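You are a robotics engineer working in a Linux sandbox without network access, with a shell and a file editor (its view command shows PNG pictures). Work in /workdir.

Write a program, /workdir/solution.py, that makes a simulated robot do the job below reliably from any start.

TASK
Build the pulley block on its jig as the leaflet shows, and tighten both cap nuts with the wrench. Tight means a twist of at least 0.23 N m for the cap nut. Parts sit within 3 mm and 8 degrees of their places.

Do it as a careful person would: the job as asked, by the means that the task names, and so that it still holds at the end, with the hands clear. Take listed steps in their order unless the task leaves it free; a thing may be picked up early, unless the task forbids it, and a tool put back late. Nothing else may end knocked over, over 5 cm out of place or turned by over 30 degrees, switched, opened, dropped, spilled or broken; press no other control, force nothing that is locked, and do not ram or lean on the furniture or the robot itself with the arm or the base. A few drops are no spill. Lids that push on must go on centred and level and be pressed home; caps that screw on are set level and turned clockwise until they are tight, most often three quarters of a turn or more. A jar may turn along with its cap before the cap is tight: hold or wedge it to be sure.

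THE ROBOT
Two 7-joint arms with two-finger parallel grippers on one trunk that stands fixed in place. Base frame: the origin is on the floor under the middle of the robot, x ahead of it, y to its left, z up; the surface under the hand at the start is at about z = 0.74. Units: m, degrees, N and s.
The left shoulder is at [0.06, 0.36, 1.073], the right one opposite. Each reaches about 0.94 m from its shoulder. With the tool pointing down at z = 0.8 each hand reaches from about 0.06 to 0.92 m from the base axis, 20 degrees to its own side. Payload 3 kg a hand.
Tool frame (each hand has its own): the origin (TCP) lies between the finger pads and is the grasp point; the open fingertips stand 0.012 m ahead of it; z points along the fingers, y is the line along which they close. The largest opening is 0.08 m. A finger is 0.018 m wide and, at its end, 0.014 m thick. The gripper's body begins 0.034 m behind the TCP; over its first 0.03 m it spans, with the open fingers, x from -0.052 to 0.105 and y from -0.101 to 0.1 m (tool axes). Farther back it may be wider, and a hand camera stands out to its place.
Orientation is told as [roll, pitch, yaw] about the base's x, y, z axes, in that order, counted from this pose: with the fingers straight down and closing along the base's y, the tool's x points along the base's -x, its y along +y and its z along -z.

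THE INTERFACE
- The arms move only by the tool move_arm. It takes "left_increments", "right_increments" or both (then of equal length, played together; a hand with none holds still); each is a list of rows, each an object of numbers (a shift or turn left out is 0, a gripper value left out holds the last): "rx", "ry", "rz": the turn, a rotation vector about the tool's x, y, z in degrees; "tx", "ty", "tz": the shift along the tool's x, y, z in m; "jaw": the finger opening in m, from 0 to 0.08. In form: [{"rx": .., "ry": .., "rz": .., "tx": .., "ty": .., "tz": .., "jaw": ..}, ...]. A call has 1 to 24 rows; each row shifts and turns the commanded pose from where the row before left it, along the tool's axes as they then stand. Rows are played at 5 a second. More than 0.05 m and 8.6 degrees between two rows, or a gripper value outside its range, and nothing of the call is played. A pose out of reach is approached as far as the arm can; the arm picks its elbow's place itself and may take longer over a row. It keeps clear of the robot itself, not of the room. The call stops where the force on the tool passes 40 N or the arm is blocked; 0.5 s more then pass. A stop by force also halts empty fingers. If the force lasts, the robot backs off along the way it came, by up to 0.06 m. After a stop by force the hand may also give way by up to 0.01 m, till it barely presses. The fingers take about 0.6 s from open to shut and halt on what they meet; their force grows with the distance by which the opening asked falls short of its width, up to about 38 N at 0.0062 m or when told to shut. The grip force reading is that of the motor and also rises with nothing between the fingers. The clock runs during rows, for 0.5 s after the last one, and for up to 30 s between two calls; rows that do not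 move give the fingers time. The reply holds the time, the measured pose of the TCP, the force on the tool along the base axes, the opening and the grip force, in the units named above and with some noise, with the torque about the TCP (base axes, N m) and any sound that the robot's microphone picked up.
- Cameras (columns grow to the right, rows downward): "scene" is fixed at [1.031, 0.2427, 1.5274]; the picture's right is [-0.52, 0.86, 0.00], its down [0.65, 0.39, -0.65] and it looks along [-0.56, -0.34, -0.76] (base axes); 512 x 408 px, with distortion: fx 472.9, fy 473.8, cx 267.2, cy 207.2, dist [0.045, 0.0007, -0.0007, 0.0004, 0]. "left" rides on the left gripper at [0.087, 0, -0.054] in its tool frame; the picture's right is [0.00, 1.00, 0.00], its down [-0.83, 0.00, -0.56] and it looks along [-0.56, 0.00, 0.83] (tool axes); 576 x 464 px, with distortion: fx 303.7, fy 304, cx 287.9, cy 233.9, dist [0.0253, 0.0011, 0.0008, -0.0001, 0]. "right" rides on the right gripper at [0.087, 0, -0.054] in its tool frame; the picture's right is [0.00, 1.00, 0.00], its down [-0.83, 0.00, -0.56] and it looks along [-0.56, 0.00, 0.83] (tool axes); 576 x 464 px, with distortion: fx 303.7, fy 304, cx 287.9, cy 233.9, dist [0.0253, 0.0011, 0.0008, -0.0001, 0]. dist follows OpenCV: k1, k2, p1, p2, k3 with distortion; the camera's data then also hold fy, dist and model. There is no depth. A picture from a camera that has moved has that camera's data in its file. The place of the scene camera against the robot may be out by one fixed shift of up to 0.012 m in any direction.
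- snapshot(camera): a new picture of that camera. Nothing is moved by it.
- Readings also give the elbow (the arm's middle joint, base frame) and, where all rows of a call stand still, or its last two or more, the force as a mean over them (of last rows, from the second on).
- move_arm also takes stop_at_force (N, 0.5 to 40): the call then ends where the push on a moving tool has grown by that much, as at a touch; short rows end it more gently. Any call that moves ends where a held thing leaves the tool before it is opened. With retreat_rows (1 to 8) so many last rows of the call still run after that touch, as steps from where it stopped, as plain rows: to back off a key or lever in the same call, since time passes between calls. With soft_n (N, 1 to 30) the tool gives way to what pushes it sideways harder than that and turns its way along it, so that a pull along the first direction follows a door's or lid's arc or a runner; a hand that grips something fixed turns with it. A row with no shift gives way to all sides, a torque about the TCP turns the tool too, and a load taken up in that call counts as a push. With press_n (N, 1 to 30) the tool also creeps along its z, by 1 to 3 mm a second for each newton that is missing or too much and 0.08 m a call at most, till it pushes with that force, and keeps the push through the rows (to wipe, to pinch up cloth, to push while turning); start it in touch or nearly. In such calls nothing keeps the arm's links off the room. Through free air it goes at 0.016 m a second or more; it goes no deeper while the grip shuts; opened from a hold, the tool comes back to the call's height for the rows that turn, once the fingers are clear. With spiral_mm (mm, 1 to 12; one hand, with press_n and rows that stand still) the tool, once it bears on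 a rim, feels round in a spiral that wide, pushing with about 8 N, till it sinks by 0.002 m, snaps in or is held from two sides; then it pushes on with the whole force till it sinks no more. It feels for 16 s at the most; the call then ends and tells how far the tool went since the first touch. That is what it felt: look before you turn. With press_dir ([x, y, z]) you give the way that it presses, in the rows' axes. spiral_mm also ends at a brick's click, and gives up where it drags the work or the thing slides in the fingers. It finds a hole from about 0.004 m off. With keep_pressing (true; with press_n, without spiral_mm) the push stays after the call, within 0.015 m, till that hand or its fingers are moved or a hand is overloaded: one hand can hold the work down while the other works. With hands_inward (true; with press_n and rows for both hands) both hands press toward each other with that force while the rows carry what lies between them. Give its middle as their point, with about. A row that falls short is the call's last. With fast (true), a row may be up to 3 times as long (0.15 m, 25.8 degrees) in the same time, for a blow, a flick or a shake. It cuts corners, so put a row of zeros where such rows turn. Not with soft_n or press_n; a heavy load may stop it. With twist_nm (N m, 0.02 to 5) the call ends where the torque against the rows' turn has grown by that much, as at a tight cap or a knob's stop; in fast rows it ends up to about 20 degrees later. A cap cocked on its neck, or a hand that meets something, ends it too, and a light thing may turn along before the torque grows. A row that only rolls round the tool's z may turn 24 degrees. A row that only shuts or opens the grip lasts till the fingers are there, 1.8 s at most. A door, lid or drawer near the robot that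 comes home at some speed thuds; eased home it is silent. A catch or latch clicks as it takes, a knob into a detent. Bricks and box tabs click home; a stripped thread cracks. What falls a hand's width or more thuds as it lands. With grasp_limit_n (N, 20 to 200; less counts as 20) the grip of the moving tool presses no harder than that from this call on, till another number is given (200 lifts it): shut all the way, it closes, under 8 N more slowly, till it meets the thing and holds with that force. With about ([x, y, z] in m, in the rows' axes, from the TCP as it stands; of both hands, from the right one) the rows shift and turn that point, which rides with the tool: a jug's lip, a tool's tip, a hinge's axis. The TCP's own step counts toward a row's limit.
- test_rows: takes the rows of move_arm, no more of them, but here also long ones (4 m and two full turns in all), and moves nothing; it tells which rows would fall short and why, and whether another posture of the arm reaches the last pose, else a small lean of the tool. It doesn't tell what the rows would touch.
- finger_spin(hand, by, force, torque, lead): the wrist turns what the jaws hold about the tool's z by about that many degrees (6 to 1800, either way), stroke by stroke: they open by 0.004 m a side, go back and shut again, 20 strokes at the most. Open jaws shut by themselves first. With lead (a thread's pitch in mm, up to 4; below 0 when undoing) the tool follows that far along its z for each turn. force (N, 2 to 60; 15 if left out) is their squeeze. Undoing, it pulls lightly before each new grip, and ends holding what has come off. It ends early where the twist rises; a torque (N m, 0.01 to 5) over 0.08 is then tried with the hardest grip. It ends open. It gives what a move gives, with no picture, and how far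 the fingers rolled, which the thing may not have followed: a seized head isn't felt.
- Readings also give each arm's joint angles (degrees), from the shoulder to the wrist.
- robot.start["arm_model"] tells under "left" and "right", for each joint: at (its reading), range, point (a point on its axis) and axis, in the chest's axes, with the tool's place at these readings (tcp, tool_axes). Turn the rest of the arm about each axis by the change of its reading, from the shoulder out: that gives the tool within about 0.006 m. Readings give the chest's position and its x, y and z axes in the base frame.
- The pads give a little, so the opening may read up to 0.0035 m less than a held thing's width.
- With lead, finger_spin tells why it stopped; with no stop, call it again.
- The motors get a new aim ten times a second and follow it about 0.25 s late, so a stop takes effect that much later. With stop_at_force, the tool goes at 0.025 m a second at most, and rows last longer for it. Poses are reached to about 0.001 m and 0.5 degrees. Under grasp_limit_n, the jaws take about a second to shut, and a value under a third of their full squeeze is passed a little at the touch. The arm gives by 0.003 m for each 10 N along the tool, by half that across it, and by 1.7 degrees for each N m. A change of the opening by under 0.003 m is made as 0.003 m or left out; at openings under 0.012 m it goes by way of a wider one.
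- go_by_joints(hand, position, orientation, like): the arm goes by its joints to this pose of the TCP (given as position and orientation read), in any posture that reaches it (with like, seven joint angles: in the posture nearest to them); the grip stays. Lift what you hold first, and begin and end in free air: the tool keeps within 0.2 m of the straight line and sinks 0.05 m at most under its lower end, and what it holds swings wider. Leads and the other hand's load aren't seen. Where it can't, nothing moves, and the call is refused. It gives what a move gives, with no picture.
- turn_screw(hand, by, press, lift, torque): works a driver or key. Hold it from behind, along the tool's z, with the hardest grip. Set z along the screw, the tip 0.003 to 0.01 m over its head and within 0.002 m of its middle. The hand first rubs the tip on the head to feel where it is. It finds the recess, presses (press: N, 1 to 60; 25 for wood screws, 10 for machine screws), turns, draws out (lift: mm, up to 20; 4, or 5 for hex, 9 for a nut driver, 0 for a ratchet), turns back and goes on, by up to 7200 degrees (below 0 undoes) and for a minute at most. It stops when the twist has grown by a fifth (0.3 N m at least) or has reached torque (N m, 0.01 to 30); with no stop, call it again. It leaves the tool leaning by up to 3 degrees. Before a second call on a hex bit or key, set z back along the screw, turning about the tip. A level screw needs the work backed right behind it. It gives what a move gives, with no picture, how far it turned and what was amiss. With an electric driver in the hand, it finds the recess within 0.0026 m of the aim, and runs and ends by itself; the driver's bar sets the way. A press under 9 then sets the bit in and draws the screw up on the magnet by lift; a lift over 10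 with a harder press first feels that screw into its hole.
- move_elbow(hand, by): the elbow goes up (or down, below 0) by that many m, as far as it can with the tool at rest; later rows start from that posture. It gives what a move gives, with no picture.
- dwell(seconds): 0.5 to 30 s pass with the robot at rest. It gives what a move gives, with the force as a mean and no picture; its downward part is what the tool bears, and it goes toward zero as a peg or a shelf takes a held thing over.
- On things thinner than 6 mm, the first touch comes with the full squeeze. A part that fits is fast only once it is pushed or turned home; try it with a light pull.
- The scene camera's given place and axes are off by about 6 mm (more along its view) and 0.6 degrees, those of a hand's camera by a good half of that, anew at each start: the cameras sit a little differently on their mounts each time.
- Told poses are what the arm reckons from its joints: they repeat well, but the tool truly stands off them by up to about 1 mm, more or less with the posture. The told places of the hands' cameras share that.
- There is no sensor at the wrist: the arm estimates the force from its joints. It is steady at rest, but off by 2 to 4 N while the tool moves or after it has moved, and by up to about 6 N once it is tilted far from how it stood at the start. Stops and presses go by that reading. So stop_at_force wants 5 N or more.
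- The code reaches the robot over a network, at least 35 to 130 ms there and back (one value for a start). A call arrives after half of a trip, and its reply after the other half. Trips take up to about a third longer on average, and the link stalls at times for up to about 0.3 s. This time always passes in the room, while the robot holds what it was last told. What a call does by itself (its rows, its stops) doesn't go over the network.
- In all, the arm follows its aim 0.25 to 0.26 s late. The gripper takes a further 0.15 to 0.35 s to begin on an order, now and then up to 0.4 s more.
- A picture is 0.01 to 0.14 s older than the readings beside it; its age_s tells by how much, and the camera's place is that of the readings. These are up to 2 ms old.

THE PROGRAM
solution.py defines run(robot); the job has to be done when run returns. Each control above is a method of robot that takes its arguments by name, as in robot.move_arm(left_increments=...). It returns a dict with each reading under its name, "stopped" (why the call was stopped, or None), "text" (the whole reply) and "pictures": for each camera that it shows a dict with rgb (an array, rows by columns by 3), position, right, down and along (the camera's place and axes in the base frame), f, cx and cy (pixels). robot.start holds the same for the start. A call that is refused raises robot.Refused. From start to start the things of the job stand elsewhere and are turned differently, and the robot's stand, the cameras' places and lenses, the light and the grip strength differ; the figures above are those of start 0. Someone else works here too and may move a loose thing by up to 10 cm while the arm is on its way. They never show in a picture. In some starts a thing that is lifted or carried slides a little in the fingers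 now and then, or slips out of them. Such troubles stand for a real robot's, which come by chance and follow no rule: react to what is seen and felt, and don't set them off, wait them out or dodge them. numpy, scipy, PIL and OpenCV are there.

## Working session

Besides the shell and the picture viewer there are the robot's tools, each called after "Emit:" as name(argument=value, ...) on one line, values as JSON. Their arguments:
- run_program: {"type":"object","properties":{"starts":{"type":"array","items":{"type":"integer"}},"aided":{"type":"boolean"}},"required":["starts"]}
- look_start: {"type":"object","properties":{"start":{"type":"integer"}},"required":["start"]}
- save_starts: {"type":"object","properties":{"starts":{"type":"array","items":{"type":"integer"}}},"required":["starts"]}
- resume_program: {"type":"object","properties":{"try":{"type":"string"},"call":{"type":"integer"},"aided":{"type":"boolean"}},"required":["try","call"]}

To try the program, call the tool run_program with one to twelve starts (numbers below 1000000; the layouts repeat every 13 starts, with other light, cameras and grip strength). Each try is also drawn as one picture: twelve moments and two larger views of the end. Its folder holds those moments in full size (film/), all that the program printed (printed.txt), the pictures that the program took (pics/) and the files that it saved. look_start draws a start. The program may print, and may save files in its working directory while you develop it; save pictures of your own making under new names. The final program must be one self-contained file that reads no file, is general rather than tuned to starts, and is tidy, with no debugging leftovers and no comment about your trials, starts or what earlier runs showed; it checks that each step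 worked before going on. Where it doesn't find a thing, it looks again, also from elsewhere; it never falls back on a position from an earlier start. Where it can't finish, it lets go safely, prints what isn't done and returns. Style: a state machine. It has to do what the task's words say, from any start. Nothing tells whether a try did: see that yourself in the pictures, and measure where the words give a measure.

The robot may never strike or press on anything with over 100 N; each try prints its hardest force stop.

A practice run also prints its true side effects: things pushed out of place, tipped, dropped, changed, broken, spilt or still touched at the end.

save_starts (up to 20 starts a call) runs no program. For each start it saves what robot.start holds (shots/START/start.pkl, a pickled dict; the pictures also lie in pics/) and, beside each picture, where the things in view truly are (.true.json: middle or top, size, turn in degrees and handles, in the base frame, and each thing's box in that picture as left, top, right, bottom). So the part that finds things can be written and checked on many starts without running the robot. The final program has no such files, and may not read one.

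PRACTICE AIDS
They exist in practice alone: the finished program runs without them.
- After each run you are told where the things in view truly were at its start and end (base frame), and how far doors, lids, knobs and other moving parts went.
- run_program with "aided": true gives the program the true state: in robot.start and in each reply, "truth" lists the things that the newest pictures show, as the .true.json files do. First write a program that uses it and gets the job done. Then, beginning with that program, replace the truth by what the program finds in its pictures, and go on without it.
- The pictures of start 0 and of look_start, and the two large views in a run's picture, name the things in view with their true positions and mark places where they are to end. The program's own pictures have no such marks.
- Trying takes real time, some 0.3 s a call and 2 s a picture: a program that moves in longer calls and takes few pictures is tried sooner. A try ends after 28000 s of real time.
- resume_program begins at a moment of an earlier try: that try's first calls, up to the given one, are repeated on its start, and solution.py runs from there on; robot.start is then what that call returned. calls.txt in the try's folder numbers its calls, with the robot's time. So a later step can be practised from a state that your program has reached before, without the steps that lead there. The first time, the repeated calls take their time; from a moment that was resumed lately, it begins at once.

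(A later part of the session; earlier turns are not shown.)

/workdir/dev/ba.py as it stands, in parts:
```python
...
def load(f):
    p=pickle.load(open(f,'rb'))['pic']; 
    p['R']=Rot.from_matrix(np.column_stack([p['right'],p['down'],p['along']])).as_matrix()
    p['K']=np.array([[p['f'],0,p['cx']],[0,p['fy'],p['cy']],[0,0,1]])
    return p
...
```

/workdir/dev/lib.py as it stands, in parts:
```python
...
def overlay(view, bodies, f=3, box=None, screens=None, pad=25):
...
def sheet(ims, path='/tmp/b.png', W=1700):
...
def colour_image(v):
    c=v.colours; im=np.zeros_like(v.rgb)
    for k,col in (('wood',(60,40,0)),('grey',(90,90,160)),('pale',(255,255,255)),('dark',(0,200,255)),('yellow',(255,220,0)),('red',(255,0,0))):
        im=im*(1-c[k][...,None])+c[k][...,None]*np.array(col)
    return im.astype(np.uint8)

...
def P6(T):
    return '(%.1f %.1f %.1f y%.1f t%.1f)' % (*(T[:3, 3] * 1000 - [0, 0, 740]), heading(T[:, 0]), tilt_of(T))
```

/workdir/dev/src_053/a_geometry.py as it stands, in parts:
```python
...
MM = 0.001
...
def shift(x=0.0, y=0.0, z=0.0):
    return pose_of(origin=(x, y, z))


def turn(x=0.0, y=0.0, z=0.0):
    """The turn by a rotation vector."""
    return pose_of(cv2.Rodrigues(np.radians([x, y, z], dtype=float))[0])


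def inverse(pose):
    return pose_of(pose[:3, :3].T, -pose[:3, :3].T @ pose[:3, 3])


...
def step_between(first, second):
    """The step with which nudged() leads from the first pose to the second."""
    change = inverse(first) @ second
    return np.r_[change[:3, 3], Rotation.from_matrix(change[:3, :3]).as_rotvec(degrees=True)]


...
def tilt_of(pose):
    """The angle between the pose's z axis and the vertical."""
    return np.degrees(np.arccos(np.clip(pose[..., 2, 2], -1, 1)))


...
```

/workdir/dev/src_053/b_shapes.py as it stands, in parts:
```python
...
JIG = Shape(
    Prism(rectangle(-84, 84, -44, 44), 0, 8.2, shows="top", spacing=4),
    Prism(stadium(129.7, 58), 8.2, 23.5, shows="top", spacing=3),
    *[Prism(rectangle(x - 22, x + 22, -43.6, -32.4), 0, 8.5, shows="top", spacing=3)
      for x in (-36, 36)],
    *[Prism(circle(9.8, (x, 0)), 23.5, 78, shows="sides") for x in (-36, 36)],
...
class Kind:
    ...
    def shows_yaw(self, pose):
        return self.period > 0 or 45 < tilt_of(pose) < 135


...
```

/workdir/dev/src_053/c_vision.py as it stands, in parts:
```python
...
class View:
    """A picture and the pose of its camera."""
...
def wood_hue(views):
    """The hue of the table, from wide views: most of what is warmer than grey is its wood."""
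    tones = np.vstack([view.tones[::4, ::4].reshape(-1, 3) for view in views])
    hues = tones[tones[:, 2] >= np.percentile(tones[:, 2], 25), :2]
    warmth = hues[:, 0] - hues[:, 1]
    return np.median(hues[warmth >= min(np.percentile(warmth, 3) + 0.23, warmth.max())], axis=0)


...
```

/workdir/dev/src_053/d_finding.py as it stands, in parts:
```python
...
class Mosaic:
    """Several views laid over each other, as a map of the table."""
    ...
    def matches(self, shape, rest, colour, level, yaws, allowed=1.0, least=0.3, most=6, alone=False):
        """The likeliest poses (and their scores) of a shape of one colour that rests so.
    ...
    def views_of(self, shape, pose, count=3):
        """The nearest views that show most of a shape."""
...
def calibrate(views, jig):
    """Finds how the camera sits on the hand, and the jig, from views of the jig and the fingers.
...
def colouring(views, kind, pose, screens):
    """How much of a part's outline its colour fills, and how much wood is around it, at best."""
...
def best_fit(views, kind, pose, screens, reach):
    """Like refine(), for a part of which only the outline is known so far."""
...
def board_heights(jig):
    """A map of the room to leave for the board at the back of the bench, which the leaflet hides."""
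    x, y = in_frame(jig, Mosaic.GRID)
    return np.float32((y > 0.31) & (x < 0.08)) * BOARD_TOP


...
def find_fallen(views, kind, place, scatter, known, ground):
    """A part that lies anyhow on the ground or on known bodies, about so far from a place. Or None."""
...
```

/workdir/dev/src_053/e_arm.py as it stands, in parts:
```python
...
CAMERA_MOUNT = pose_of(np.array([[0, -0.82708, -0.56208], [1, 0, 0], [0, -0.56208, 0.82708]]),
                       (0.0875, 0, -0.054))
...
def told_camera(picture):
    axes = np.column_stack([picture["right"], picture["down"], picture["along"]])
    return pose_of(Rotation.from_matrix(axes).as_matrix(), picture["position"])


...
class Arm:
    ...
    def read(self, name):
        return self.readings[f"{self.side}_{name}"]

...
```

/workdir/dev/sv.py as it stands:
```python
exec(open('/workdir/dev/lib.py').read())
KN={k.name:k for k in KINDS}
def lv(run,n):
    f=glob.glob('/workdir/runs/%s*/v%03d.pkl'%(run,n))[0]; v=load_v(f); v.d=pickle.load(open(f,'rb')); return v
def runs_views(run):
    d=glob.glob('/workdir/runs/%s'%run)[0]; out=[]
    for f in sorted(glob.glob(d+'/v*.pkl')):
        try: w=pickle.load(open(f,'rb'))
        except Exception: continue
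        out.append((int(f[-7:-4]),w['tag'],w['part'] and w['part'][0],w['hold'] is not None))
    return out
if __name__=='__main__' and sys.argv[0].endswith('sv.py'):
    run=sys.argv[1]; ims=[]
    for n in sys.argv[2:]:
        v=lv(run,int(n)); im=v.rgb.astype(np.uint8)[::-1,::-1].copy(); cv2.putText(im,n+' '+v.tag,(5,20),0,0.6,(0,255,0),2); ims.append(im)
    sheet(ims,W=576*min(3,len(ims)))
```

View /tmp/b.png

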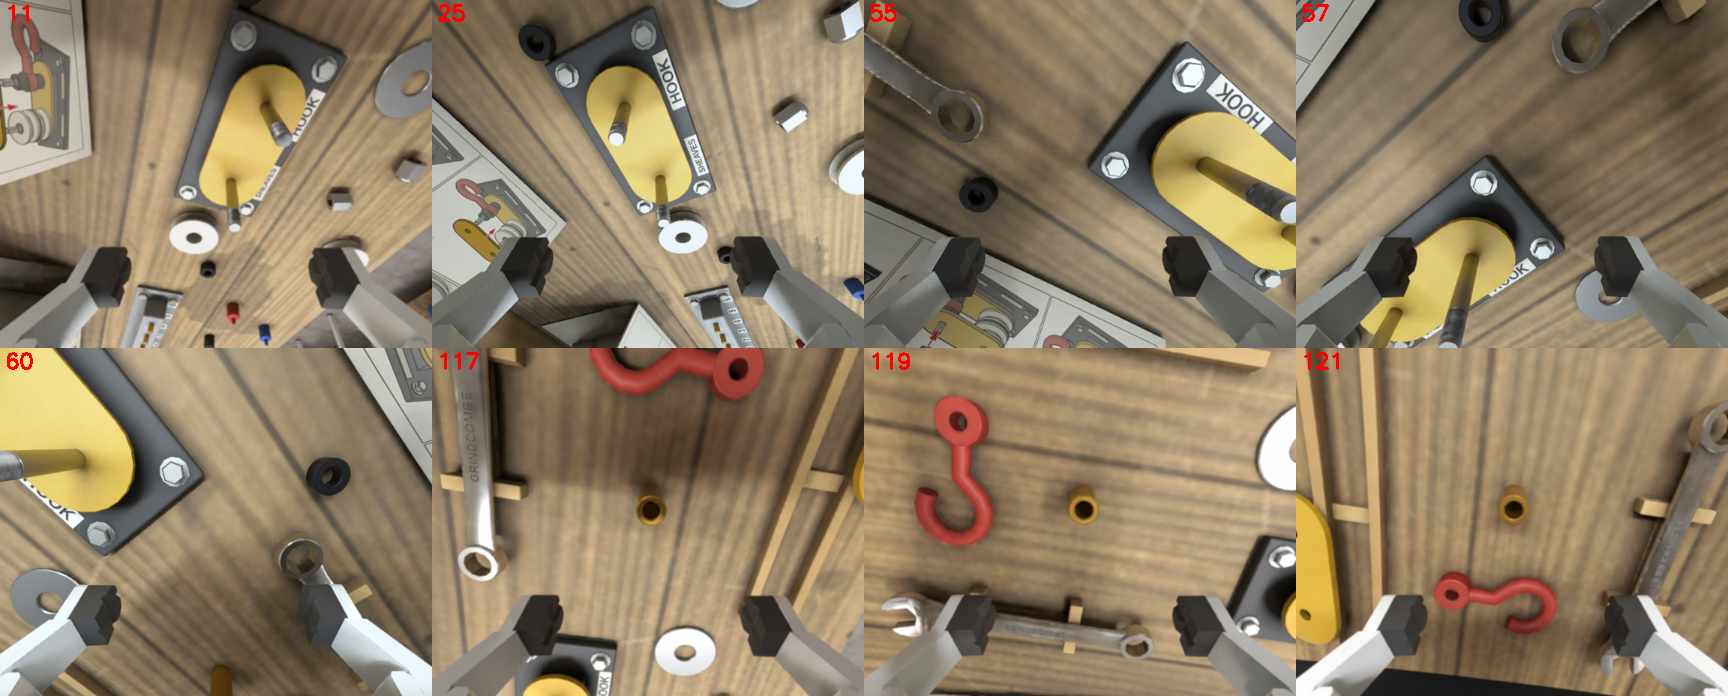

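```bash
cd /workdir && cat > dev/raw.py <<'E'
exec(open('/workdir/dev/sv.py').read())
def rawview(run,n,mount=None,opening=0.08,wood=None):
    f=glob.glob('/workdir/runs/%s/pics/%03d_*.png'%(run,n))[0]; p=json.load(open(f[:-4]+'.json')); p['rgb']=cv2.imread(f)[:,:,::-1].copy()
    tool=told_camera(p)@inverse(CAMERA_MOUNT)
    return View(p,tool@(CAMERA_MOUNT if mount is None else mount),tool,opening,wood)
E
cat > /tmp/t3.py <<'E'
exec(open('/workdir/dev/raw.py').read())
run='053_start2007'
C=[rawview(run,n,None,o) for n,o in zip((11,14,16,19),(.08,.055,.035,.08))]
mount,jig,sh=calibrate(C,shift(.64,-.13,.74)@turn(z=180)); wood=wood_hue(C); print(step_between(CAMERA_MOUNT,mount)*[1e3,1e3,1e3,1,1,1],P6(jig),sh,wood)
ims=[]
for ns in ((117,119,121),(161,163,165)):
    V=[rawview(run,n,mount,.08,wood) for n in ns]; m=Mosaic(V,[(JIG,jig)])
    near=np.linalg.norm(Mosaic.GRID-[.416,-.078],axis=-1)<.045; kind=sleeve
    print([v.grain for v in V])
    for rest in kind.centred_rests:
        yaws = np.arange(0, 180, min(np.degrees(6 * MM / kind.reach), 30)) if kind.shows_yaw(rest) else [0]
        for seed,score in m.matches(kind.shape, rest, kind.colour, kind.level, yaws, near, 0.1, 4, alone=True):
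            pose,share=best_fit(m.views_of(kind.shape,seed),kind,seed,m.screens,9*MM); print(P6(seed),round(score,2),P6(pose),round(share,2),colouring(V,kind,pose,m.screens))
            if tilt_of(pose)<10: ims+=[overlay(v,[(kind.shape,pose)],f=4) for v in V]
    print('fallen',find_fallen(V,kind,np.array([.416,-.078,.758]),5*MM,[(JIG,jig)],0*board_heights(jig)))
sheet(ims[:3]+[colour_image(v)[::-1,::-1] for v in V])
E
python3 /tmp/t3.py
```

```text
[-1.659  -0.2521  3.5441 -0.0173 -0.0043 -0.2257] (640.1 -130.0 0.0 y-179.8 t0.0) 0.7612052251950169 [ 0.1443 -0.2425]
[3.397499847412109, 3.5449331283569334, 3.3248329639434813]
(416.1 -78.0 0.0 y0.0 t0.0) 0.8 (416.0 -77.9 0.0 y-0.0 t0.1) 0.46 [0.9208 1.    ]
(399.8 -77.9 8.9 y90.0 t90.0) 0.52 (390.9 -75.8 8.9 y87.1 t90.0) 0.13 [0.5637 0.9387]
fallen Part(kind=Kind(name='sleeve', shape=<__main__.Shape object at 0x7f44e28e8d60>, colour='yellow', level=0.015, far_share=0.54, share=0.48, period=0, twins=array([[[ 1.    ,  0.    ,  0.    ,  0.    ],
        [ 0.    ,  1.    ,  0.    ,  0.    ],
        [ 0.    ,  0.    ,  1.    ,  0.    ],
        [ 0.    ,  0.    ,  0.    ,  1.    ]],

       [[ 0.9659, -0.2588,  0.    ,  0.    ],
        [ 0.2588,  0.9659,  0.    ,  0.    ],
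        [ 0.    ,  0.    ,  1.    ,  0.    ],
        [ 0.    ,  0.    ,  0.    ,  1.    ]],

       [[ 0.866 , -0.5   ,  0.    ,  0.    ],
        [ 0.5   ,  0.866 ,  0.    ,  0.    ],
        [ 0.    ,  0.    ,  1.    ,  0.    ],
        [ 0.    ,  0.    ,  0.    ,  1.    ]],

       [[ 0.7071, -0.7071,  0.    ,  0.    ],
        [ 0.7071,  0.7071,  0.    ,  0.    ],
        [ 0.    ,  0.    ,  1.    ,  0.    ],
        [ 0.    ,  0.    ,  0.    ,  1.    ]],

       [[ 0.5   , -0.866 ,  0.    ,  0.    ],
        [ 0.866 ,  0.5   ,  0.    ,  0.    ],
        [ 0.    ,  0.    ,  1.    ,  0.    ],
        [ 0.    ,  0.    ,  0.    ,  1.    ]],

       [[ 0.2588, -0.9659,  0.    ,  0.    ],
        [ 0.9659,  0.2588,  0.    ,  0.    ],
        [ 0.    ,  0.    ,  1.    ,  0.    ],
        [ 0.    ,  0.    ,  0.    ,  1.    ]],

       [[ 0.    , -1.    ,  0.    ,  0.    ],
        [ 1.    ,  0.    ,  0.    ,  0.    ],
        [ 0.    ,  0.    ,  1.    ,  0.    ],
        [ 0.    ,  0.    ,  0.    ,  1.    ]],

       [[-0.2588, -0.9659,  0.    ,  0.    ],
        [ 0.9659, -0.2588,  0.    ,  0.    ],
        [ 0.    ,  0.    ,  1.    ,  0.    ],
        [ 0.    ,  0.    ,  0.    ,  1.    ]],

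       [[-0.5   , -0.866 ,  0.    ,  0.    ],
        [ 0.866 , -0.5   ,  0.    ,  0.    ],
        [ 0.    ,  0.    ,  1.    ,  0.    ],
        [ 0.    ,  0.    ,  0.    ,  1.    ]],

       [[-0.7071, -0.7071,  0.    ,  0.    ],
        [ 0.7071, -0.7071,  0.    ,  0.    ],
        [ 0.    ,  0.    ,  1.    ,  0.    ],
        [ 0.    ,  0.    ,  0.    ,  1.    ]],

       [[-0.866 , -0.5   ,  0.    ,  0.    ],
        [ 0.5   , -0.866 ,  0.    ,  0.    ],
        [ 0.    ,  0.    ,  1.    ,  0.    ],
        [ 0.    ,  0.    ,  0.    ,  1.    ]],

       [[-0.9659, -0.2588,  0.    ,  0.    ],
        [ 0.2588, -0.9659,  0.    ,  0.    ],
        [ 0.    ,  0.    ,  1.    ,  0.    ],
        [ 0.    ,  0.    ,  0.    ,  1.    ]],

       [[-1.    , -0.    ,  0.    ,  0.    ],
        [ 0.    , -1.    ,  0.    ,  0.    ],
        [ 0.    ,  0.    ,  1.    ,  0.    ],
        [ 0.    ,  0.    ,  0.    ,  1.    ]],

       [[-0.9659,  0.2588,  0.    ,  0.    ],
        [-0.2588, -0.9659,  0.    ,  0.    ],
        [ 0.    ,  0.    ,  1.    ,  0.    ],
        [ 0.    ,  0.    ,  0.    ,  1.    ]],

       [[-0.866 ,  0.5   ,  0.    ,  0.    ],
        [-0.5   , -0.866 ,  0.    ,  0.    ],
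        [ 0.    ,  0.    ,  1.    ,  0.    ],
        [ 0.    ,  0.    ,  0.    ,  1.    ]],

       [[-0.7071,  0.7071,  0.    ,  0.    ],
        [-0.7071, -0.7071,  0.    ,  0.    ],
        [ 0.    ,  0.    ,  1.    ,  0.    ],
        [ 0.    ,  0.    ,  0.    ,  1.    ]],

       [[-0.5   ,  0.866 ,  0.    ,  0.    ],
        [-0.866 , -0.5   ,  0.    ,  0.    ],
        [ 0.    ,  0.    ,  1.    ,  0.    ],
        [ 0.    ,  0.    ,  0.    ,  1.    ]],

       [[-0.2588,  0.9659,  0.    ,  0.    ],
        [-0.9659, -0.2588,  0.    ,  0.    ],
        [ 0.    ,  0.    ,  1.    ,  0.    ],
        [ 0.    ,  0.    ,  0.    ,  1.    ]],

       [[-0.    ,  1.    ,  0.    ,  0.    ],
        [-1.    , -0.    ,  0.    ,  0.    ],
        [ 0.    ,  0.    ,  1.    ,  0.    ],
        [ 0.    ,  0.    ,  0.    ,  1.    ]],

       [[ 0.2588,  0.9659,  0.    ,  0.    ],
        [-0.9659,  0.2588,  0.    ,  0.    ],
        [ 0.    ,  0.    ,  1.    ,  0.    ],
        [ 0.    ,  0.    ,  0.    ,  1.    ]],

       [[ 0.5   ,  0.866 ,  0.    ,  0.    ],
        [-0.866 ,  0.5   ,  0.    ,  0.    ],
        [ 0.    ,  0.    ,  1.    ,  0.    ],
        [ 0.    ,  0.    ,  0.    ,  1.    ]],

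       [[ 0.7071,  0.7071,  0.    ,  0.    ],
        [-0.7071,  0.7071,  0.    ,  0.    ],
        [ 0.    ,  0.    ,  1.    ,  0.    ],
        [ 0.    ,  0.    ,  0.    ,  1.    ]],

       [[ 0.866 ,  0.5   ,  0.    ,  0.    ],
        [-0.5   ,  0.866 ,  0.    ,  0.    ],
        [ 0.    ,  0.    ,  1.    ,  0.    ],
        [ 0.    ,  0.    ,  0.    ,  1.    ]],

       [[ 0.9659,  0.2588,  0.    ,  0.    ],
        [-0.2588,  0.9659,  0.    ,  0.    ],
        [ 0.    ,  0.    ,  1.    ,  0.    ],
        [ 0.    ,  0.    ,  0.    ,  1.    ]],

       [[ 1.    ,  0.    ,  0.    ,  0.    ],
        [ 0.    , -1.    , -0.    ,  0.    ],
        [ 0.    ,  0.    , -1.    ,  0.0364],
        [ 0.    ,  0.    ,  0.    ,  1.    ]],

       [[ 0.9659, -0.2588,  0.    ,  0.    ],
        [-0.2588, -0.9659, -0.    ,  0.    ],
        [ 0.    ,  0.    , -1.    ,  0.0364],
        [ 0.    ,  0.    ,  0.    ,  1.    ]],

       [[ 0.866 , -0.5   ,  0.    ,  0.    ],
        [-0.5   , -0.866 , -0.    ,  0.    ],
        [ 0.    ,  0.    , -1.    ,  0.0364],
        [ 0.    ,  0.    ,  0.    ,  1.    ]],

       [[ 0.7071, -0.7071,  0.    ,  0.    ],
        [-0.7071, -0.7071, -0.    ,  0.    ],
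        [ 0.    ,  0.    , -1.    ,  0.0364],
        [ 0.    ,  0.    ,  0.    ,  1.    ]],

       [[ 0.5   , -0.866 ,  0.    ,  0.    ],
        [-0.866 , -0.5   , -0.    ,  0.    ],
        [ 0.    ,  0.    , -1.    ,  0.0364],
        [ 0.    ,  0.    ,  0.    ,  1.    ]],

       [[ 0.2588, -0.9659,  0.    ,  0.    ],
        [-0.9659, -0.2588, -0.    ,  0.    ],
        [ 0.    ,  0.    , -1.    ,  0.0364],
        [ 0.    ,  0.    ,  0.    ,  1.    ]],

       [[ 0.    , -1.    ,  0.    ,  0.    ],
        [-1.    , -0.    , -0.    ,  0.    ],
        [ 0.    ,  0.    , -1.    ,  0.0364],
        [ 0.    ,  0.    ,  0.    ,  1.    ]],

       [[-0.2588, -0.9659,  0.    ,  0.    ],
        [-0.9659,  0.2588, -0.    ,  0.    ],
        [ 0.    , -0.    , -1.    ,  0.0364],
        [ 0.    ,  0.    ,  0.    ,  1.    ]],

       [[-0.5   , -0.866 ,  0.    ,  0.    ],
        [-0.866 ,  0.5   , -0.    ,  0.    ],
        [ 0.    , -0.    , -1.    ,  0.0364],
        [ 0.    ,  0.    ,  0.    ,  1.    ]],

       [[-0.7071, -0.7071,  0.    ,  0.    ],
        [-0.7071,  0.7071, -0.    ,  0.    ],
        [ 0.    , -0.    , -1.    ,  0.0364],
        [ 0.    ,  0.    ,  0.    ,  1.    ]],

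       [[-0.866 , -0.5   ,  0.    ,  0.    ],
        [-0.5   ,  0.866 , -0.    ,  0.    ],
        [ 0.    , -0.    , -1.    ,  0.0364],
        [ 0.    ,  0.    ,  0.    ,  1.    ]],

       [[-0.9659, -0.2588,  0.    ,  0.    ],
        [-0.2588,  0.9659, -0.    ,  0.    ],
        [ 0.    , -0.    , -1.    ,  0.0364],
        [ 0.    ,  0.    ,  0.    ,  1.    ]],

       [[-1.    , -0.    ,  0.    ,  0.    ],
        [-0.    ,  1.    , -0.    ,  0.    ],
        [ 0.    , -0.    , -1.    ,  0.0364],
        [ 0.    ,  0.    ,  0.    ,  1.    ]],

       [[-0.9659,  0.2588,  0.    ,  0.    ],
        [ 0.2588,  0.9659, -0.    ,  0.    ],
        [-0.    , -0.    , -1.    ,  0.0364],
        [ 0.    ,  0.    ,  0.    ,  1.    ]],

       [[-0.866 ,  0.5   ,  0.    ,  0.    ],
        [ 0.5   ,  0.866 , -0.    ,  0.    ],
        [-0.    , -0.    , -1.    ,  0.0364],
        [ 0.    ,  0.    ,  0.    ,  1.    ]],

       [[-0.7071,  0.7071,  0.    ,  0.    ],
        [ 0.7071,  0.7071, -0.    ,  0.    ],
        [-0.    , -0.    , -1.    ,  0.0364],
        [ 0.    ,  0.    ,  0.    ,  1.    ]],

       [[-0.5   ,  0.866 ,  0.    ,  0.    ],
        [ 0.866 ,  0.5   , -0.    ,  0.    ],
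        [-0.    , -0.    , -1.    ,  0.0364],
        [ 0.    ,  0.    ,  0.    ,  1.    ]],

       [[-0.2588,  0.9659,  0.    ,  0.    ],
        [ 0.9659,  0.2588, -0.    ,  0.    ],
        [-0.    , -0.    , -1.    ,  0.0364],
        [ 0.    ,  0.    ,  0.    ,  1.    ]],

       [[-0.    ,  1.    ,  0.    ,  0.    ],
        [ 1.    ,  0.    , -0.    ,  0.    ],
        [-0.    , -0.    , -1.    ,  0.0364],
        [ 0.    ,  0.    ,  0.    ,  1.    ]],

       [[ 0.2588,  0.9659,  0.    ,  0.    ],
        [ 0.9659, -0.2588, -0.    ,  0.    ],
        [-0.    ,  0.    , -1.    ,  0.0364],
        [ 0.    ,  0.    ,  0.    ,  1.    ]],

       [[ 0.5   ,  0.866 ,  0.    ,  0.    ],
        [ 0.866 , -0.5   , -0.    ,  0.    ],
        [-0.    ,  0.    , -1.    ,  0.0364],
        [ 0.    ,  0.    ,  0.    ,  1.    ]],

       [[ 0.7071,  0.7071,  0.    ,  0.    ],
        [ 0.7071, -0.7071, -0.    ,  0.    ],
        [-0.    ,  0.    , -1.    ,  0.0364],
        [ 0.    ,  0.    ,  0.    ,  1.    ]],

       [[ 0.866 ,  0.5   ,  0.    ,  0.    ],
        [ 0.5   , -0.866 , -0.    ,  0.    ],
        [-0.    ,  0.    , -1.    ,  0.0364],
        [ 0.    ,  0.    ,  0.    ,  1.    ]],

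       [[ 0.9659,  0.2588,  0.    ,  0.    ],
        [ 0.2588, -0.9659, -0.    ,  0.    ],
        [-0.    ,  0.    , -1.    ,  0.0364],
        [ 0.    ,  0.    ,  0.    ,  1.    ]]]), grips=(Grip(frame=array([[1.   , 0.   , 0.   , 0.   ],
       [0.   , 1.   , 0.   , 0.   ],
       [0.   , 0.   , 1.   , 0.025],
       [0.   , 0.   , 0.   , 1.   ]]), width=0.018000000000000002, cost=0.0, firm=True, play=0.009000000000000001, give=0.004, slack=0.0055), Grip(frame=array([[ 0.9659, -0.2588,  0.    ,  0.    ],
       [ 0.2588,  0.9659,  0.    ,  0.    ],
       [ 0.    ,  0.    ,  1.    ,  0.025 ],
       [ 0.    ,  0.    ,  0.    ,  1.    ]]), width=0.018000000000000002, cost=0.0, firm=True, play=0.009000000000000001, give=0.004, slack=0.0055), Grip(frame=array([[ 0.866, -0.5  ,  0.   ,  0.   ],
       [ 0.5  ,  0.866,  0.   ,  0.   ],
       [ 0.   ,  0.   ,  1.   ,  0.025],
       [ 0.   ,  0.   ,  0.   ,  1.   ]]), width=0.018000000000000002, cost=0.0, firm=True, play=0.009000000000000001, give=0.004, slack=0.0055), Grip(frame=array([[ 0.7071, -0.7071,  0.    ,  0.    ],
       [ 0.7071,  0.7071,  0.    ,  0.    ],
       [ 0.    ,  0.    ,  1.    ,  0.025 ],
       [ 0.    ,  0.    ,  0.    ,  1.    ]]), width=0.018000000000000002, cost=0.0, firm=True, play=0.009000000000000001, give=0.004, slack=0.0055), Grip(frame=array([[ 0.5  , -0.866,  0.   ,  0.   ],
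       [ 0.866,  0.5  ,  0.   ,  0.   ],
       [ 0.   ,  0.   ,  1.   ,  0.025],
       [ 0.   ,  0.   ,  0.   ,  1.   ]]), width=0.018000000000000002, cost=0.0, firm=True, play=0.009000000000000001, give=0.004, slack=0.0055), Grip(frame=array([[ 0.2588, -0.9659,  0.    ,  0.    ],
       [ 0.9659,  0.2588,  0.    ,  0.    ],
       [ 0.    ,  0.    ,  1.    ,  0.025 ],
       [ 0.    ,  0.    ,  0.    ,  1.    ]]), width=0.018000000000000002, cost=0.0, firm=True, play=0.009000000000000001, give=0.004, slack=0.0055), Grip(frame=array([[ 0.   , -1.   ,  0.   ,  0.   ],
       [ 1.   ,  0.   ,  0.   ,  0.   ],
       [ 0.   ,  0.   ,  1.   ,  0.025],
       [ 0.   ,  0.   ,  0.   ,  1.   ]]), width=0.018000000000000002, cost=0.0, firm=True, play=0.009000000000000001, give=0.004, slack=0.0055), Grip(frame=array([[-0.2588, -0.9659,  0.    ,  0.    ],
       [ 0.9659, -0.2588,  0.    ,  0.    ],
       [ 0.    ,  0.    ,  1.    ,  0.025 ],
       [ 0.    ,  0.    ,  0.    ,  1.    ]]), width=0.018000000000000002, cost=0.0, firm=True, play=0.009000000000000001, give=0.004, slack=0.0055), Grip(frame=array([[-0.5  , -0.866,  0.   ,  0.   ],
       [ 0.866, -0.5  ,  0.   ,  0.   ],
       [ 0.   ,  0.   ,  1.   ,  0.025],
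       [ 0.   ,  0.   ,  0.   ,  1.   ]]), width=0.018000000000000002, cost=0.0, firm=True, play=0.009000000000000001, give=0.004, slack=0.0055), Grip(frame=array([[-0.7071, -0.7071,  0.    ,  0.    ],
       [ 0.7071, -0.7071,  0.    ,  0.    ],
       [ 0.    ,  0.    ,  1.    ,  0.025 ],
       [ 0.    ,  0.    ,  0.    ,  1.    ]]), width=0.018000000000000002, cost=0.0, firm=True, play=0.009000000000000001, give=0.004, slack=0.0055), Grip(frame=array([[-0.866, -0.5  ,  0.   ,  0.   ],
       [ 0.5  , -0.866,  0.   ,  0.   ],
       [ 0.   ,  0.   ,  1.   ,  0.025],
       [ 0.   ,  0.   ,  0.   ,  1.   ]]), width=0.018000000000000002, cost=0.0, firm=True, play=0.009000000000000001, give=0.004, slack=0.0055), Grip(frame=array([[-0.9659, -0.2588,  0.    ,  0.    ],
       [ 0.2588, -0.9659,  0.    ,  0.    ],
       [ 0.    ,  0.    ,  1.    ,  0.025 ],
       [ 0.    ,  0.    ,  0.    ,  1.    ]]), width=0.018000000000000002, cost=0.0, firm=True, play=0.009000000000000001, give=0.004, slack=0.0055), Grip(frame=array([[-1.   , -0.   ,  0.   ,  0.   ],
       [ 0.   , -1.   ,  0.   ,  0.   ],
       [ 0.   ,  0.   ,  1.   ,  0.025],
       [ 0.   ,  0.   ,  0.   ,  1.   ]]), width=0.018000000000000002, cost=0.0, firm=True, play=0.009000000000000001, give=0.004, slack=0.0055), Grip(frame=array([[-0.9659,  0.2588,  0.    ,  0.    ],
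       [-0.2588, -0.9659,  0.    ,  0.    ],
       [ 0.    ,  0.    ,  1.    ,  0.025 ],
       [ 0.    ,  0.    ,  0.    ,  1.    ]]), width=0.018000000000000002, cost=0.0, firm=True, play=0.009000000000000001, give=0.004, slack=0.0055), Grip(frame=array([[-0.866,  0.5  ,  0.   ,  0.   ],
       [-0.5  , -0.866,  0.   ,  0.   ],
       [ 0.   ,  0.   ,  1.   ,  0.025],
       [ 0.   ,  0.   ,  0.   ,  1.   ]]), width=0.018000000000000002, cost=0.0, firm=True, play=0.009000000000000001, give=0.004, slack=0.0055), Grip(frame=array([[-0.7071,  0.7071,  0.    ,  0.    ],
       [-0.7071, -0.7071,  0.    ,  0.    ],
       [ 0.    ,  0.    ,  1.    ,  0.025 ],
       [ 0.    ,  0.    ,  0.    ,  1.    ]]), width=0.018000000000000002, cost=0.0, firm=True, play=0.009000000000000001, give=0.004, slack=0.0055), Grip(frame=array([[-0.5  ,  0.866,  0.   ,  0.   ],
       [-0.866, -0.5  ,  0.   ,  0.   ],
       [ 0.   ,  0.   ,  1.   ,  0.025],
       [ 0.   ,  0.   ,  0.   ,  1.   ]]), width=0.018000000000000002, cost=0.0, firm=True, play=0.009000000000000001, give=0.004, slack=0.0055), Grip(frame=array([[-0.2588,  0.9659,  0.    ,  0.    ],
       [-0.9659, -0.2588,  0.    ,  0.    ],
       [ 0.    ,  0.    ,  1.    ,  0.025 ],
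       [ 0.    ,  0.    ,  0.    ,  1.    ]]), width=0.018000000000000002, cost=0.0, firm=True, play=0.009000000000000001, give=0.004, slack=0.0055), Grip(frame=array([[-0.   ,  1.   ,  0.   ,  0.   ],
       [-1.   , -0.   ,  0.   ,  0.   ],
       [ 0.   ,  0.   ,  1.   ,  0.025],
       [ 0.   ,  0.   ,  0.   ,  1.   ]]), width=0.018000000000000002, cost=0.0, firm=True, play=0.009000000000000001, give=0.004, slack=0.0055), Grip(frame=array([[ 0.2588,  0.9659,  0.    ,  0.    ],
       [-0.9659,  0.2588,  0.    ,  0.    ],
       [ 0.    ,  0.    ,  1.    ,  0.025 ],
< truncated lines 303-627 >
... , -1.    ,  0.0364],
        [ 0.    ,  0.    ,  0.    ,  1.    ]],

       [[ 0.866 ,  0.5   ,  0.    ,  0.    ],
        [ 0.5   , -0.866 , -0.    ,  0.    ],
        [-0.    ,  0.    , -1.    ,  0.0364],
        [ 0.    ,  0.    ,  0.    ,  1.    ]],

       [[ 0.9659,  0.2588,  0.    ,  0.    ],
        [ 0.2588, -0.9659, -0.    ,  0.    ],
        [-0.    ,  0.    , -1.    ,  0.0364],
        [ 0.    ,  0.    ,  0.    ,  1.    ]]]), grips=(Grip(frame=array([[1.   , 0.   , 0.   , 0.   ],
       [0.   , 1.   , 0.   , 0.   ],
       [0.   , 0.   , 1.   , 0.025],
       [0.   , 0.   , 0.   , 1.   ]]), width=0.018000000000000002, cost=0.0, firm=True, play=0.009000000000000001, give=0.004, slack=0.0055), Grip(frame=array([[ 0.9659, -0.2588,  0.    ,  0.    ],
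       [ 0.2588,  0.9659,  0.    ,  0.    ],
       [ 0.    ,  0.    ,  1.    ,  0.025 ],
       [ 0.    ,  0.    ,  0.    ,  1.    ]]), width=0.018000000000000002, cost=0.0, firm=True, play=0.009000000000000001, give=0.004, slack=0.0055), Grip(frame=array([[ 0.866, -0.5  ,  0.   ,  0.   ],
       [ 0.5  ,  0.866,  0.   ,  0.   ],
       [ 0.   ,  0.   ,  1.   ,  0.025],
       [ 0.   ,  0.   ,  0.   ,  1.   ]]), width=0.018000000000000002, cost=0.0, firm=True, play=0.009000000000000001, give=0.004, slack=0.0055), Grip(frame=array([[ 0.7071, -0.7071,  0.    ,  0.    ],
       [ 0.7071,  0.7071,  0.    ,  0.    ],
       [ 0.    ,  0.    ,  1.    ,  0.025 ],
       [ 0.    ,  0.    ,  0.    ,  1.    ]]), width=0.018000000000000002, cost=0.0, firm=True, play=0.009000000000000001, give=0.004, slack=0.0055), Grip(frame=array([[ 0.5  , -0.866,  0.   ,  0.   ],
       [ 0.866,  0.5  ,  0.   ,  0.   ],
       [ 0.   ,  0.   ,  1.   ,  0.025],
       [ 0.   ,  0.   ,  0.   ,  1.   ]]), width=0.018000000000000002, cost=0.0, firm=True, play=0.009000000000000001, give=0.004, slack=0.0055), Grip(frame=array([[ 0.2588, -0.9659,  0.    ,  0.    ],
       [ 0.9659,  0.2588,  0.    ,  0.    ],
       [ 0.    ,  0.    ,  1.    ,  0.025 ],
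       [ 0.    ,  0.    ,  0.    ,  1.    ]]), width=0.018000000000000002, cost=0.0, firm=True, play=0.009000000000000001, give=0.004, slack=0.0055), Grip(frame=array([[ 0.   , -1.   ,  0.   ,  0.   ],
       [ 1.   ,  0.   ,  0.   ,  0.   ],
       [ 0.   ,  0.   ,  1.   ,  0.025],
       [ 0.   ,  0.   ,  0.   ,  1.   ]]), width=0.018000000000000002, cost=0.0, firm=True, play=0.009000000000000001, give=0.004, slack=0.0055), Grip(frame=array([[-0.2588, -0.9659,  0.    ,  0.    ],
       [ 0.9659, -0.2588,  0.    ,  0.    ],
       [ 0.    ,  0.    ,  1.    ,  0.025 ],
       [ 0.    ,  0.    ,  0.    ,  1.    ]]), width=0.018000000000000002, cost=0.0, firm=True, play=0.009000000000000001, give=0.004, slack=0.0055), Grip(frame=array([[-0.5  , -0.866,  0.   ,  0.   ],
       [ 0.866, -0.5  ,  0.   ,  0.   ],
       [ 0.   ,  0.   ,  1.   ,  0.025],
       [ 0.   ,  0.   ,  0.   ,  1.   ]]), width=0.018000000000000002, cost=0.0, firm=True, play=0.009000000000000001, give=0.004, slack=0.0055), Grip(frame=array([[-0.7071, -0.7071,  0.    ,  0.    ],
       [ 0.7071, -0.7071,  0.    ,  0.    ],
       [ 0.    ,  0.    ,  1.    ,  0.025 ],
       [ 0.    ,  0.    ,  0.    ,  1.    ]]), width=0.018000000000000002, cost=0.0, firm=True, play=0.009000000000000001, give=0.004, slack=0.0055), Grip(frame=array([[-0.866, -0.5  ,  0.   ,  0.   ],
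       [ 0.5  , -0.866,  0.   ,  0.   ],
       [ 0.   ,  0.   ,  1.   ,  0.025],
       [ 0.   ,  0.   ,  0.   ,  1.   ]]), width=0.018000000000000002, cost=0.0, firm=True, play=0.009000000000000001, give=0.004, slack=0.0055), Grip(frame=array([[-0.9659, -0.2588,  0.    ,  0.    ],
       [ 0.2588, -0.9659,  0.    ,  0.    ],
       [ 0.    ,  0.    ,  1.    ,  0.025 ],
       [ 0.    ,  0.    ,  0.    ,  1.    ]]), width=0.018000000000000002, cost=0.0, firm=True, play=0.009000000000000001, give=0.004, slack=0.0055), Grip(frame=array([[-1.   , -0.   ,  0.   ,  0.   ],
       [ 0.   , -1.   ,  0.   ,  0.   ],
       [ 0.   ,  0.   ,  1.   ,  0.025],
       [ 0.   ,  0.   ,  0.   ,  1.   ]]), width=0.018000000000000002, cost=0.0, firm=True, play=0.009000000000000001, give=0.004, slack=0.0055), Grip(frame=array([[-0.9659,  0.2588,  0.    ,  0.    ],
       [-0.2588, -0.9659,  0.    ,  0.    ],
       [ 0.    ,  0.    ,  1.    ,  0.025 ],
       [ 0.    ,  0.    ,  0.    ,  1.    ]]), width=0.018000000000000002, cost=0.0, firm=True, play=0.009000000000000001, give=0.004, slack=0.0055), Grip(frame=array([[-0.866,  0.5  ,  0.   ,  0.   ],
       [-0.5  , -0.866,  0.   ,  0.   ],
       [ 0.   ,  0.   ,  1.   ,  0.025],
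       [ 0.   ,  0.   ,  0.   ,  1.   ]]), width=0.018000000000000002, cost=0.0, firm=True, play=0.009000000000000001, give=0.004, slack=0.0055), Grip(frame=array([[-0.7071,  0.7071,  0.    ,  0.    ],
       [-0.7071, -0.7071,  0.    ,  0.    ],
       [ 0.    ,  0.    ,  1.    ,  0.025 ],
       [ 0.    ,  0.    ,  0.    ,  1.    ]]), width=0.018000000000000002, cost=0.0, firm=True, play=0.009000000000000001, give=0.004, slack=0.0055), Grip(frame=array([[-0.5  ,  0.866,  0.   ,  0.   ],
       [-0.866, -0.5  ,  0.   ,  0.   ],
       [ 0.   ,  0.   ,  1.   ,  0.025],
       [ 0.   ,  0.   ,  0.   ,  1.   ]]), width=0.018000000000000002, cost=0.0, firm=True, play=0.009000000000000001, give=0.004, slack=0.0055), Grip(frame=array([[-0.2588,  0.9659,  0.    ,  0.    ],
       [-0.9659, -0.2588,  0.    ,  0.    ],
       [ 0.    ,  0.    ,  1.    ,  0.025 ],
       [ 0.    ,  0.    ,  0.    ,  1.    ]]), width=0.018000000000000002, cost=0.0, firm=True, play=0.009000000000000001, give=0.004, slack=0.0055), Grip(frame=array([[-0.   ,  1.   ,  0.   ,  0.   ],
       [-1.   , -0.   ,  0.   ,  0.   ],
       [ 0.   ,  0.   ,  1.   ,  0.025],
       [ 0.   ,  0.   ,  0.   ,  1.   ]]), width=0.018000000000000002, cost=0.0, firm=True, play=0.009000000000000001, give=0.004, slack=0.0055), Grip(frame=array([[ 0.2588,  0.9659,  0.    ,  0.    ],
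       [-0.9659,  0.2588,  0.    ,  0.    ],
       [ 0.    ,  0.    ,  1.    ,  0.025 ],
       [ 0.    ,  0.    ,  0.    ,  1.    ]]), width=0.018000000000000002, cost=0.0, firm=True, play=0.009000000000000001, give=0.004, slack=0.0055), Grip(frame=array([[ 0.5  ,  0.866,  0.   ,  0.   ],
       [-0.866,  0.5  ,  0.   ,  0.   ],
       [ 0.   ,  0.   ,  1.   ,  0.025],
       [ 0.   ,  0.   ,  0.   ,  1.   ]]), width=0.018000000000000002, cost=0.0, firm=True, play=0.009000000000000001, give=0.004, slack=0.0055), Grip(frame=array([[ 0.7071,  0.7071,  0.    ,  0.    ],
       [-0.7071,  0.7071,  0.    ,  0.    ],
       [ 0.    ,  0.    ,  1.    ,  0.025 ],
       [ 0.    ,  0.    ,  0.    ,  1.    ]]), width=0.018000000000000002, cost=0.0, firm=True, play=0.009000000000000001, give=0.004, slack=0.0055), Grip(frame=array([[ 0.866,  0.5  ,  0.   ,  0.   ],
       [-0.5  ,  0.866,  0.   ,  0.   ],
       [ 0.   ,  0.   ,  1.   ,  0.025],
       [ 0.   ,  0.   ,  0.   ,  1.   ]]), width=0.018000000000000002, cost=0.0, firm=True, play=0.009000000000000001, give=0.004, slack=0.0055), Grip(frame=array([[ 0.9659,  0.2588,  0.    ,  0.    ],
       [-0.2588,  0.9659,  0.    ,  0.    ],
       [ 0.    ,  0.    ,  1.    ,  0.025 ],
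       [ 0.    ,  0.    ,  0.    ,  1.    ]]), width=0.018000000000000002, cost=0.0, firm=True, play=0.009000000000000001, give=0.004, slack=0.0055), Grip(frame=array([[1.    , 0.    , 0.    , 0.    ],
       [0.    , 1.    , 0.    , 0.    ],
       [0.    , 0.    , 1.    , 0.0114],
       [0.    , 0.    , 0.    , 1.    ]]), width=0.018000000000000002, cost=0.0, firm=True, play=0.009000000000000001, give=0.004, slack=0.0055), Grip(frame=array([[ 0.9659, -0.2588,  0.    ,  0.    ],
       [ 0.2588,  0.9659,  0.    ,  0.    ],
       [ 0.    ,  0.    ,  1.    ,  0.0114],
       [ 0.    ,  0.    ,  0.    ,  1.    ]]), width=0.018000000000000002, cost=0.0, firm=True, play=0.009000000000000001, give=0.004, slack=0.0055), Grip(frame=array([[ 0.866 , -0.5   ,  0.    ,  0.    ],
       [ 0.5   ,  0.866 ,  0.    ,  0.    ],
       [ 0.    ,  0.    ,  1.    ,  0.0114],
       [ 0.    ,  0.    ,  0.    ,  1.    ]]), width=0.018000000000000002, cost=0.0, firm=True, play=0.009000000000000001, give=0.004, slack=0.0055), Grip(frame=array([[ 0.7071, -0.7071,  0.    ,  0.    ],
       [ 0.7071,  0.7071,  0.    ,  0.    ],
       [ 0.    ,  0.    ,  1.    ,  0.0114],
       [ 0.    ,  0.    ,  0.    ,  1.    ]]), width=0.018000000000000002, cost=0.0, firm=True, play=0.009000000000000001, give=0.004, slack=0.0055), Grip(frame=array([[ 0.5   , -0.866 ,  0.    ,  0.    ],
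       [ 0.866 ,  0.5   ,  0.    ,  0.    ],
       [ 0.    ,  0.    ,  1.    ,  0.0114],
       [ 0.    ,  0.    ,  0.    ,  1.    ]]), width=0.018000000000000002, cost=0.0, firm=True, play=0.009000000000000001, give=0.004, slack=0.0055), Grip(frame=array([[ 0.2588, -0.9659,  0.    ,  0.    ],
       [ 0.9659,  0.2588,  0.    ,  0.    ],
       [ 0.    ,  0.    ,  1.    ,  0.0114],
       [ 0.    ,  0.    ,  0.    ,  1.    ]]), width=0.018000000000000002, cost=0.0, firm=True, play=0.009000000000000001, give=0.004, slack=0.0055), Grip(frame=array([[ 0.    , -1.    ,  0.    ,  0.    ],
       [ 1.    ,  0.    ,  0.    ,  0.    ],
       [ 0.    ,  0.    ,  1.    ,  0.0114],
       [ 0.    ,  0.    ,  0.    ,  1.    ]]), width=0.018000000000000002, cost=0.0, firm=True, play=0.009000000000000001, give=0.004, slack=0.0055), Grip(frame=array([[-0.2588, -0.9659,  0.    ,  0.    ],
       [ 0.9659, -0.2588,  0.    ,  0.    ],
       [ 0.    ,  0.    ,  1.    ,  0.0114],
       [ 0.    ,  0.    ,  0.    ,  1.    ]]), width=0.018000000000000002, cost=0.0, firm=True, play=0.009000000000000001, give=0.004, slack=0.0055), Grip(frame=array([[-0.5   , -0.866 ,  0.    ,  0.    ],
       [ 0.866 , -0.5   ,  0.    ,  0.    ],
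       [ 0.    ,  0.    ,  1.    ,  0.0114],
       [ 0.    ,  0.    ,  0.    ,  1.    ]]), width=0.018000000000000002, cost=0.0, firm=True, play=0.009000000000000001, give=0.004, slack=0.0055), Grip(frame=array([[-0.7071, -0.7071,  0.    ,  0.    ],
       [ 0.7071, -0.7071,  0.    ,  0.    ],
       [ 0.    ,  0.    ,  1.    ,  0.0114],
       [ 0.    ,  0.    ,  0.    ,  1.    ]]), width=0.018000000000000002, cost=0.0, firm=True, play=0.009000000000000001, give=0.004, slack=0.0055), Grip(frame=array([[-0.866 , -0.5   ,  0.    ,  0.    ],
       [ 0.5   , -0.866 ,  0.    ,  0.    ],
       [ 0.    ,  0.    ,  1.    ,  0.0114],
       [ 0.    ,  0.    ,  0.    ,  1.    ]]), width=0.018000000000000002, cost=0.0, firm=True, play=0.009000000000000001, give=0.004, slack=0.0055), Grip(frame=array([[-0.9659, -0.2588,  0.    ,  0.    ],
       [ 0.2588, -0.9659,  0.    ,  0.    ],
       [ 0.    ,  0.    ,  1.    ,  0.0114],
       [ 0.    ,  0.    ,  0.    ,  1.    ]]), width=0.018000000000000002, cost=0.0, firm=True, play=0.009000000000000001, give=0.004, slack=0.0055), Grip(frame=array([[-1.    , -0.    ,  0.    ,  0.    ],
       [ 0.    , -1.    ,  0.    ,  0.    ],
       [ 0.    ,  0.    ,  1.    ,  0.0114],
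       [ 0.    ,  0.    ,  0.    ,  1.    ]]), width=0.018000000000000002, cost=0.0, firm=True, play=0.009000000000000001, give=0.004, slack=0.0055), Grip(frame=array([[-0.9659,  0.2588,  0.    ,  0.    ],
       [-0.2588, -0.9659,  0.    ,  0.    ],
       [ 0.    ,  0.    ,  1.    ,  0.0114],
       [ 0.    ,  0.    ,  0.    ,  1.    ]]), width=0.018000000000000002, cost=0.0, firm=True, play=0.009000000000000001, give=0.004, slack=0.0055), Grip(frame=array([[-0.866 ,  0.5   ,  0.    ,  0.    ],
       [-0.5   , -0.866 ,  0.    ,  0.    ],
       [ 0.    ,  0.    ,  1.    ,  0.0114],
       [ 0.    ,  0.    ,  0.    ,  1.    ]]), width=0.018000000000000002, cost=0.0, firm=True, play=0.009000000000000001, give=0.004, slack=0.0055), Grip(frame=array([[-0.7071,  0.7071,  0.    ,  0.    ],
       [-0.7071, -0.7071,  0.    ,  0.    ],
       [ 0.    ,  0.    ,  1.    ,  0.0114],
       [ 0.    ,  0.    ,  0.    ,  1.    ]]), width=0.018000000000000002, cost=0.0, firm=True, play=0.009000000000000001, give=0.004, slack=0.0055), Grip(frame=array([[-0.5   ,  0.866 ,  0.    ,  0.    ],
       [-0.866 , -0.5   ,  0.    ,  0.    ],
       [ 0.    ,  0.    ,  1.    ,  0.0114],
       [ 0.    ,  0.    ,  0.    ,  1.    ]]), width=0.018000000000000002, cost=0.0, firm=True, play=0.009000000000000001, give=0.004, slack=0.0055), Grip(frame=array([[-0.2588,  0.9659,  0.    ,  0.    ],
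       [-0.9659, -0.2588,  0.    ,  0.    ],
       [ 0.    ,  0.    ,  1.    ,  0.0114],
       [ 0.    ,  0.    ,  0.    ,  1.    ]]), width=0.018000000000000002, cost=0.0, firm=True, play=0.009000000000000001, give=0.004, slack=0.0055), Grip(frame=array([[-0.    ,  1.    ,  0.    ,  0.    ],
       [-1.    , -0.    ,  0.    ,  0.    ],
       [ 0.    ,  0.    ,  1.    ,  0.0114],
       [ 0.    ,  0.    ,  0.    ,  1.    ]]), width=0.018000000000000002, cost=0.0, firm=True, play=0.009000000000000001, give=0.004, slack=0.0055), Grip(frame=array([[ 0.2588,  0.9659,  0.    ,  0.    ],
       [-0.9659,  0.2588,  0.    ,  0.    ],
       [ 0.    ,  0.    ,  1.    ,  0.0114],
       [ 0.    ,  0.    ,  0.    ,  1.    ]]), width=0.018000000000000002, cost=0.0, firm=True, play=0.009000000000000001, give=0.004, slack=0.0055), Grip(frame=array([[ 0.5   ,  0.866 ,  0.    ,  0.    ],
       [-0.866 ,  0.5   ,  0.    ,  0.    ],
       [ 0.    ,  0.    ,  1.    ,  0.0114],
       [ 0.    ,  0.    ,  0.    ,  1.    ]]), width=0.018000000000000002, cost=0.0, firm=True, play=0.009000000000000001, give=0.004, slack=0.0055), Grip(frame=array([[ 0.7071,  0.7071,  0.    ,  0.    ],
       [-0.7071,  0.7071,  0.    ,  0.    ],
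       [ 0.    ,  0.    ,  1.    ,  0.0114],
       [ 0.    ,  0.    ,  0.    ,  1.    ]]), width=0.018000000000000002, cost=0.0, firm=True, play=0.009000000000000001, give=0.004, slack=0.0055), Grip(frame=array([[ 0.866 ,  0.5   ,  0.    ,  0.    ],
       [-0.5   ,  0.866 ,  0.    ,  0.    ],
       [ 0.    ,  0.    ,  1.    ,  0.0114],
       [ 0.    ,  0.    ,  0.    ,  1.    ]]), width=0.018000000000000002, cost=0.0, firm=True, play=0.009000000000000001, give=0.004, slack=0.0055), Grip(frame=array([[ 0.9659,  0.2588,  0.    ,  0.    ],
       [-0.2588,  0.9659,  0.    ,  0.    ],
       [ 0.    ,  0.    ,  1.    ,  0.0114],
       [ 0.    ,  0.    ,  0.    ,  1.    ]]), width=0.018000000000000002, cost=0.0, firm=True, play=0.009000000000000001, give=0.004, slack=0.0055)), rests=(array([[1., 0., 0., 0.],
       [0., 1., 0., 0.],
       [0., 0., 1., 0.],
       [0., 0., 0., 1.]]), array([[ 0.    , -0.    ,  1.    , -0.0182],
       [ 1.    ,  0.    ,  0.    ,  0.    ],
       [-0.    ,  1.    ,  0.    ,  0.0089],
       [ 0.    ,  0.    ,  0.    ,  1.    ]])), rises=(), play=(0.0003, 0.3, 0.3)), pose=array([[ 0.9629,  0.2697,  0.0036,  0.4157],
       [-0.2697,  0.9629, -0.0024, -0.0776],
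       [-0.0041,  0.0013,  1.    ,  0.7377],
       [ 0.    ,  0.    ,  0.    ,  1.    ]]), fallen=True)
```

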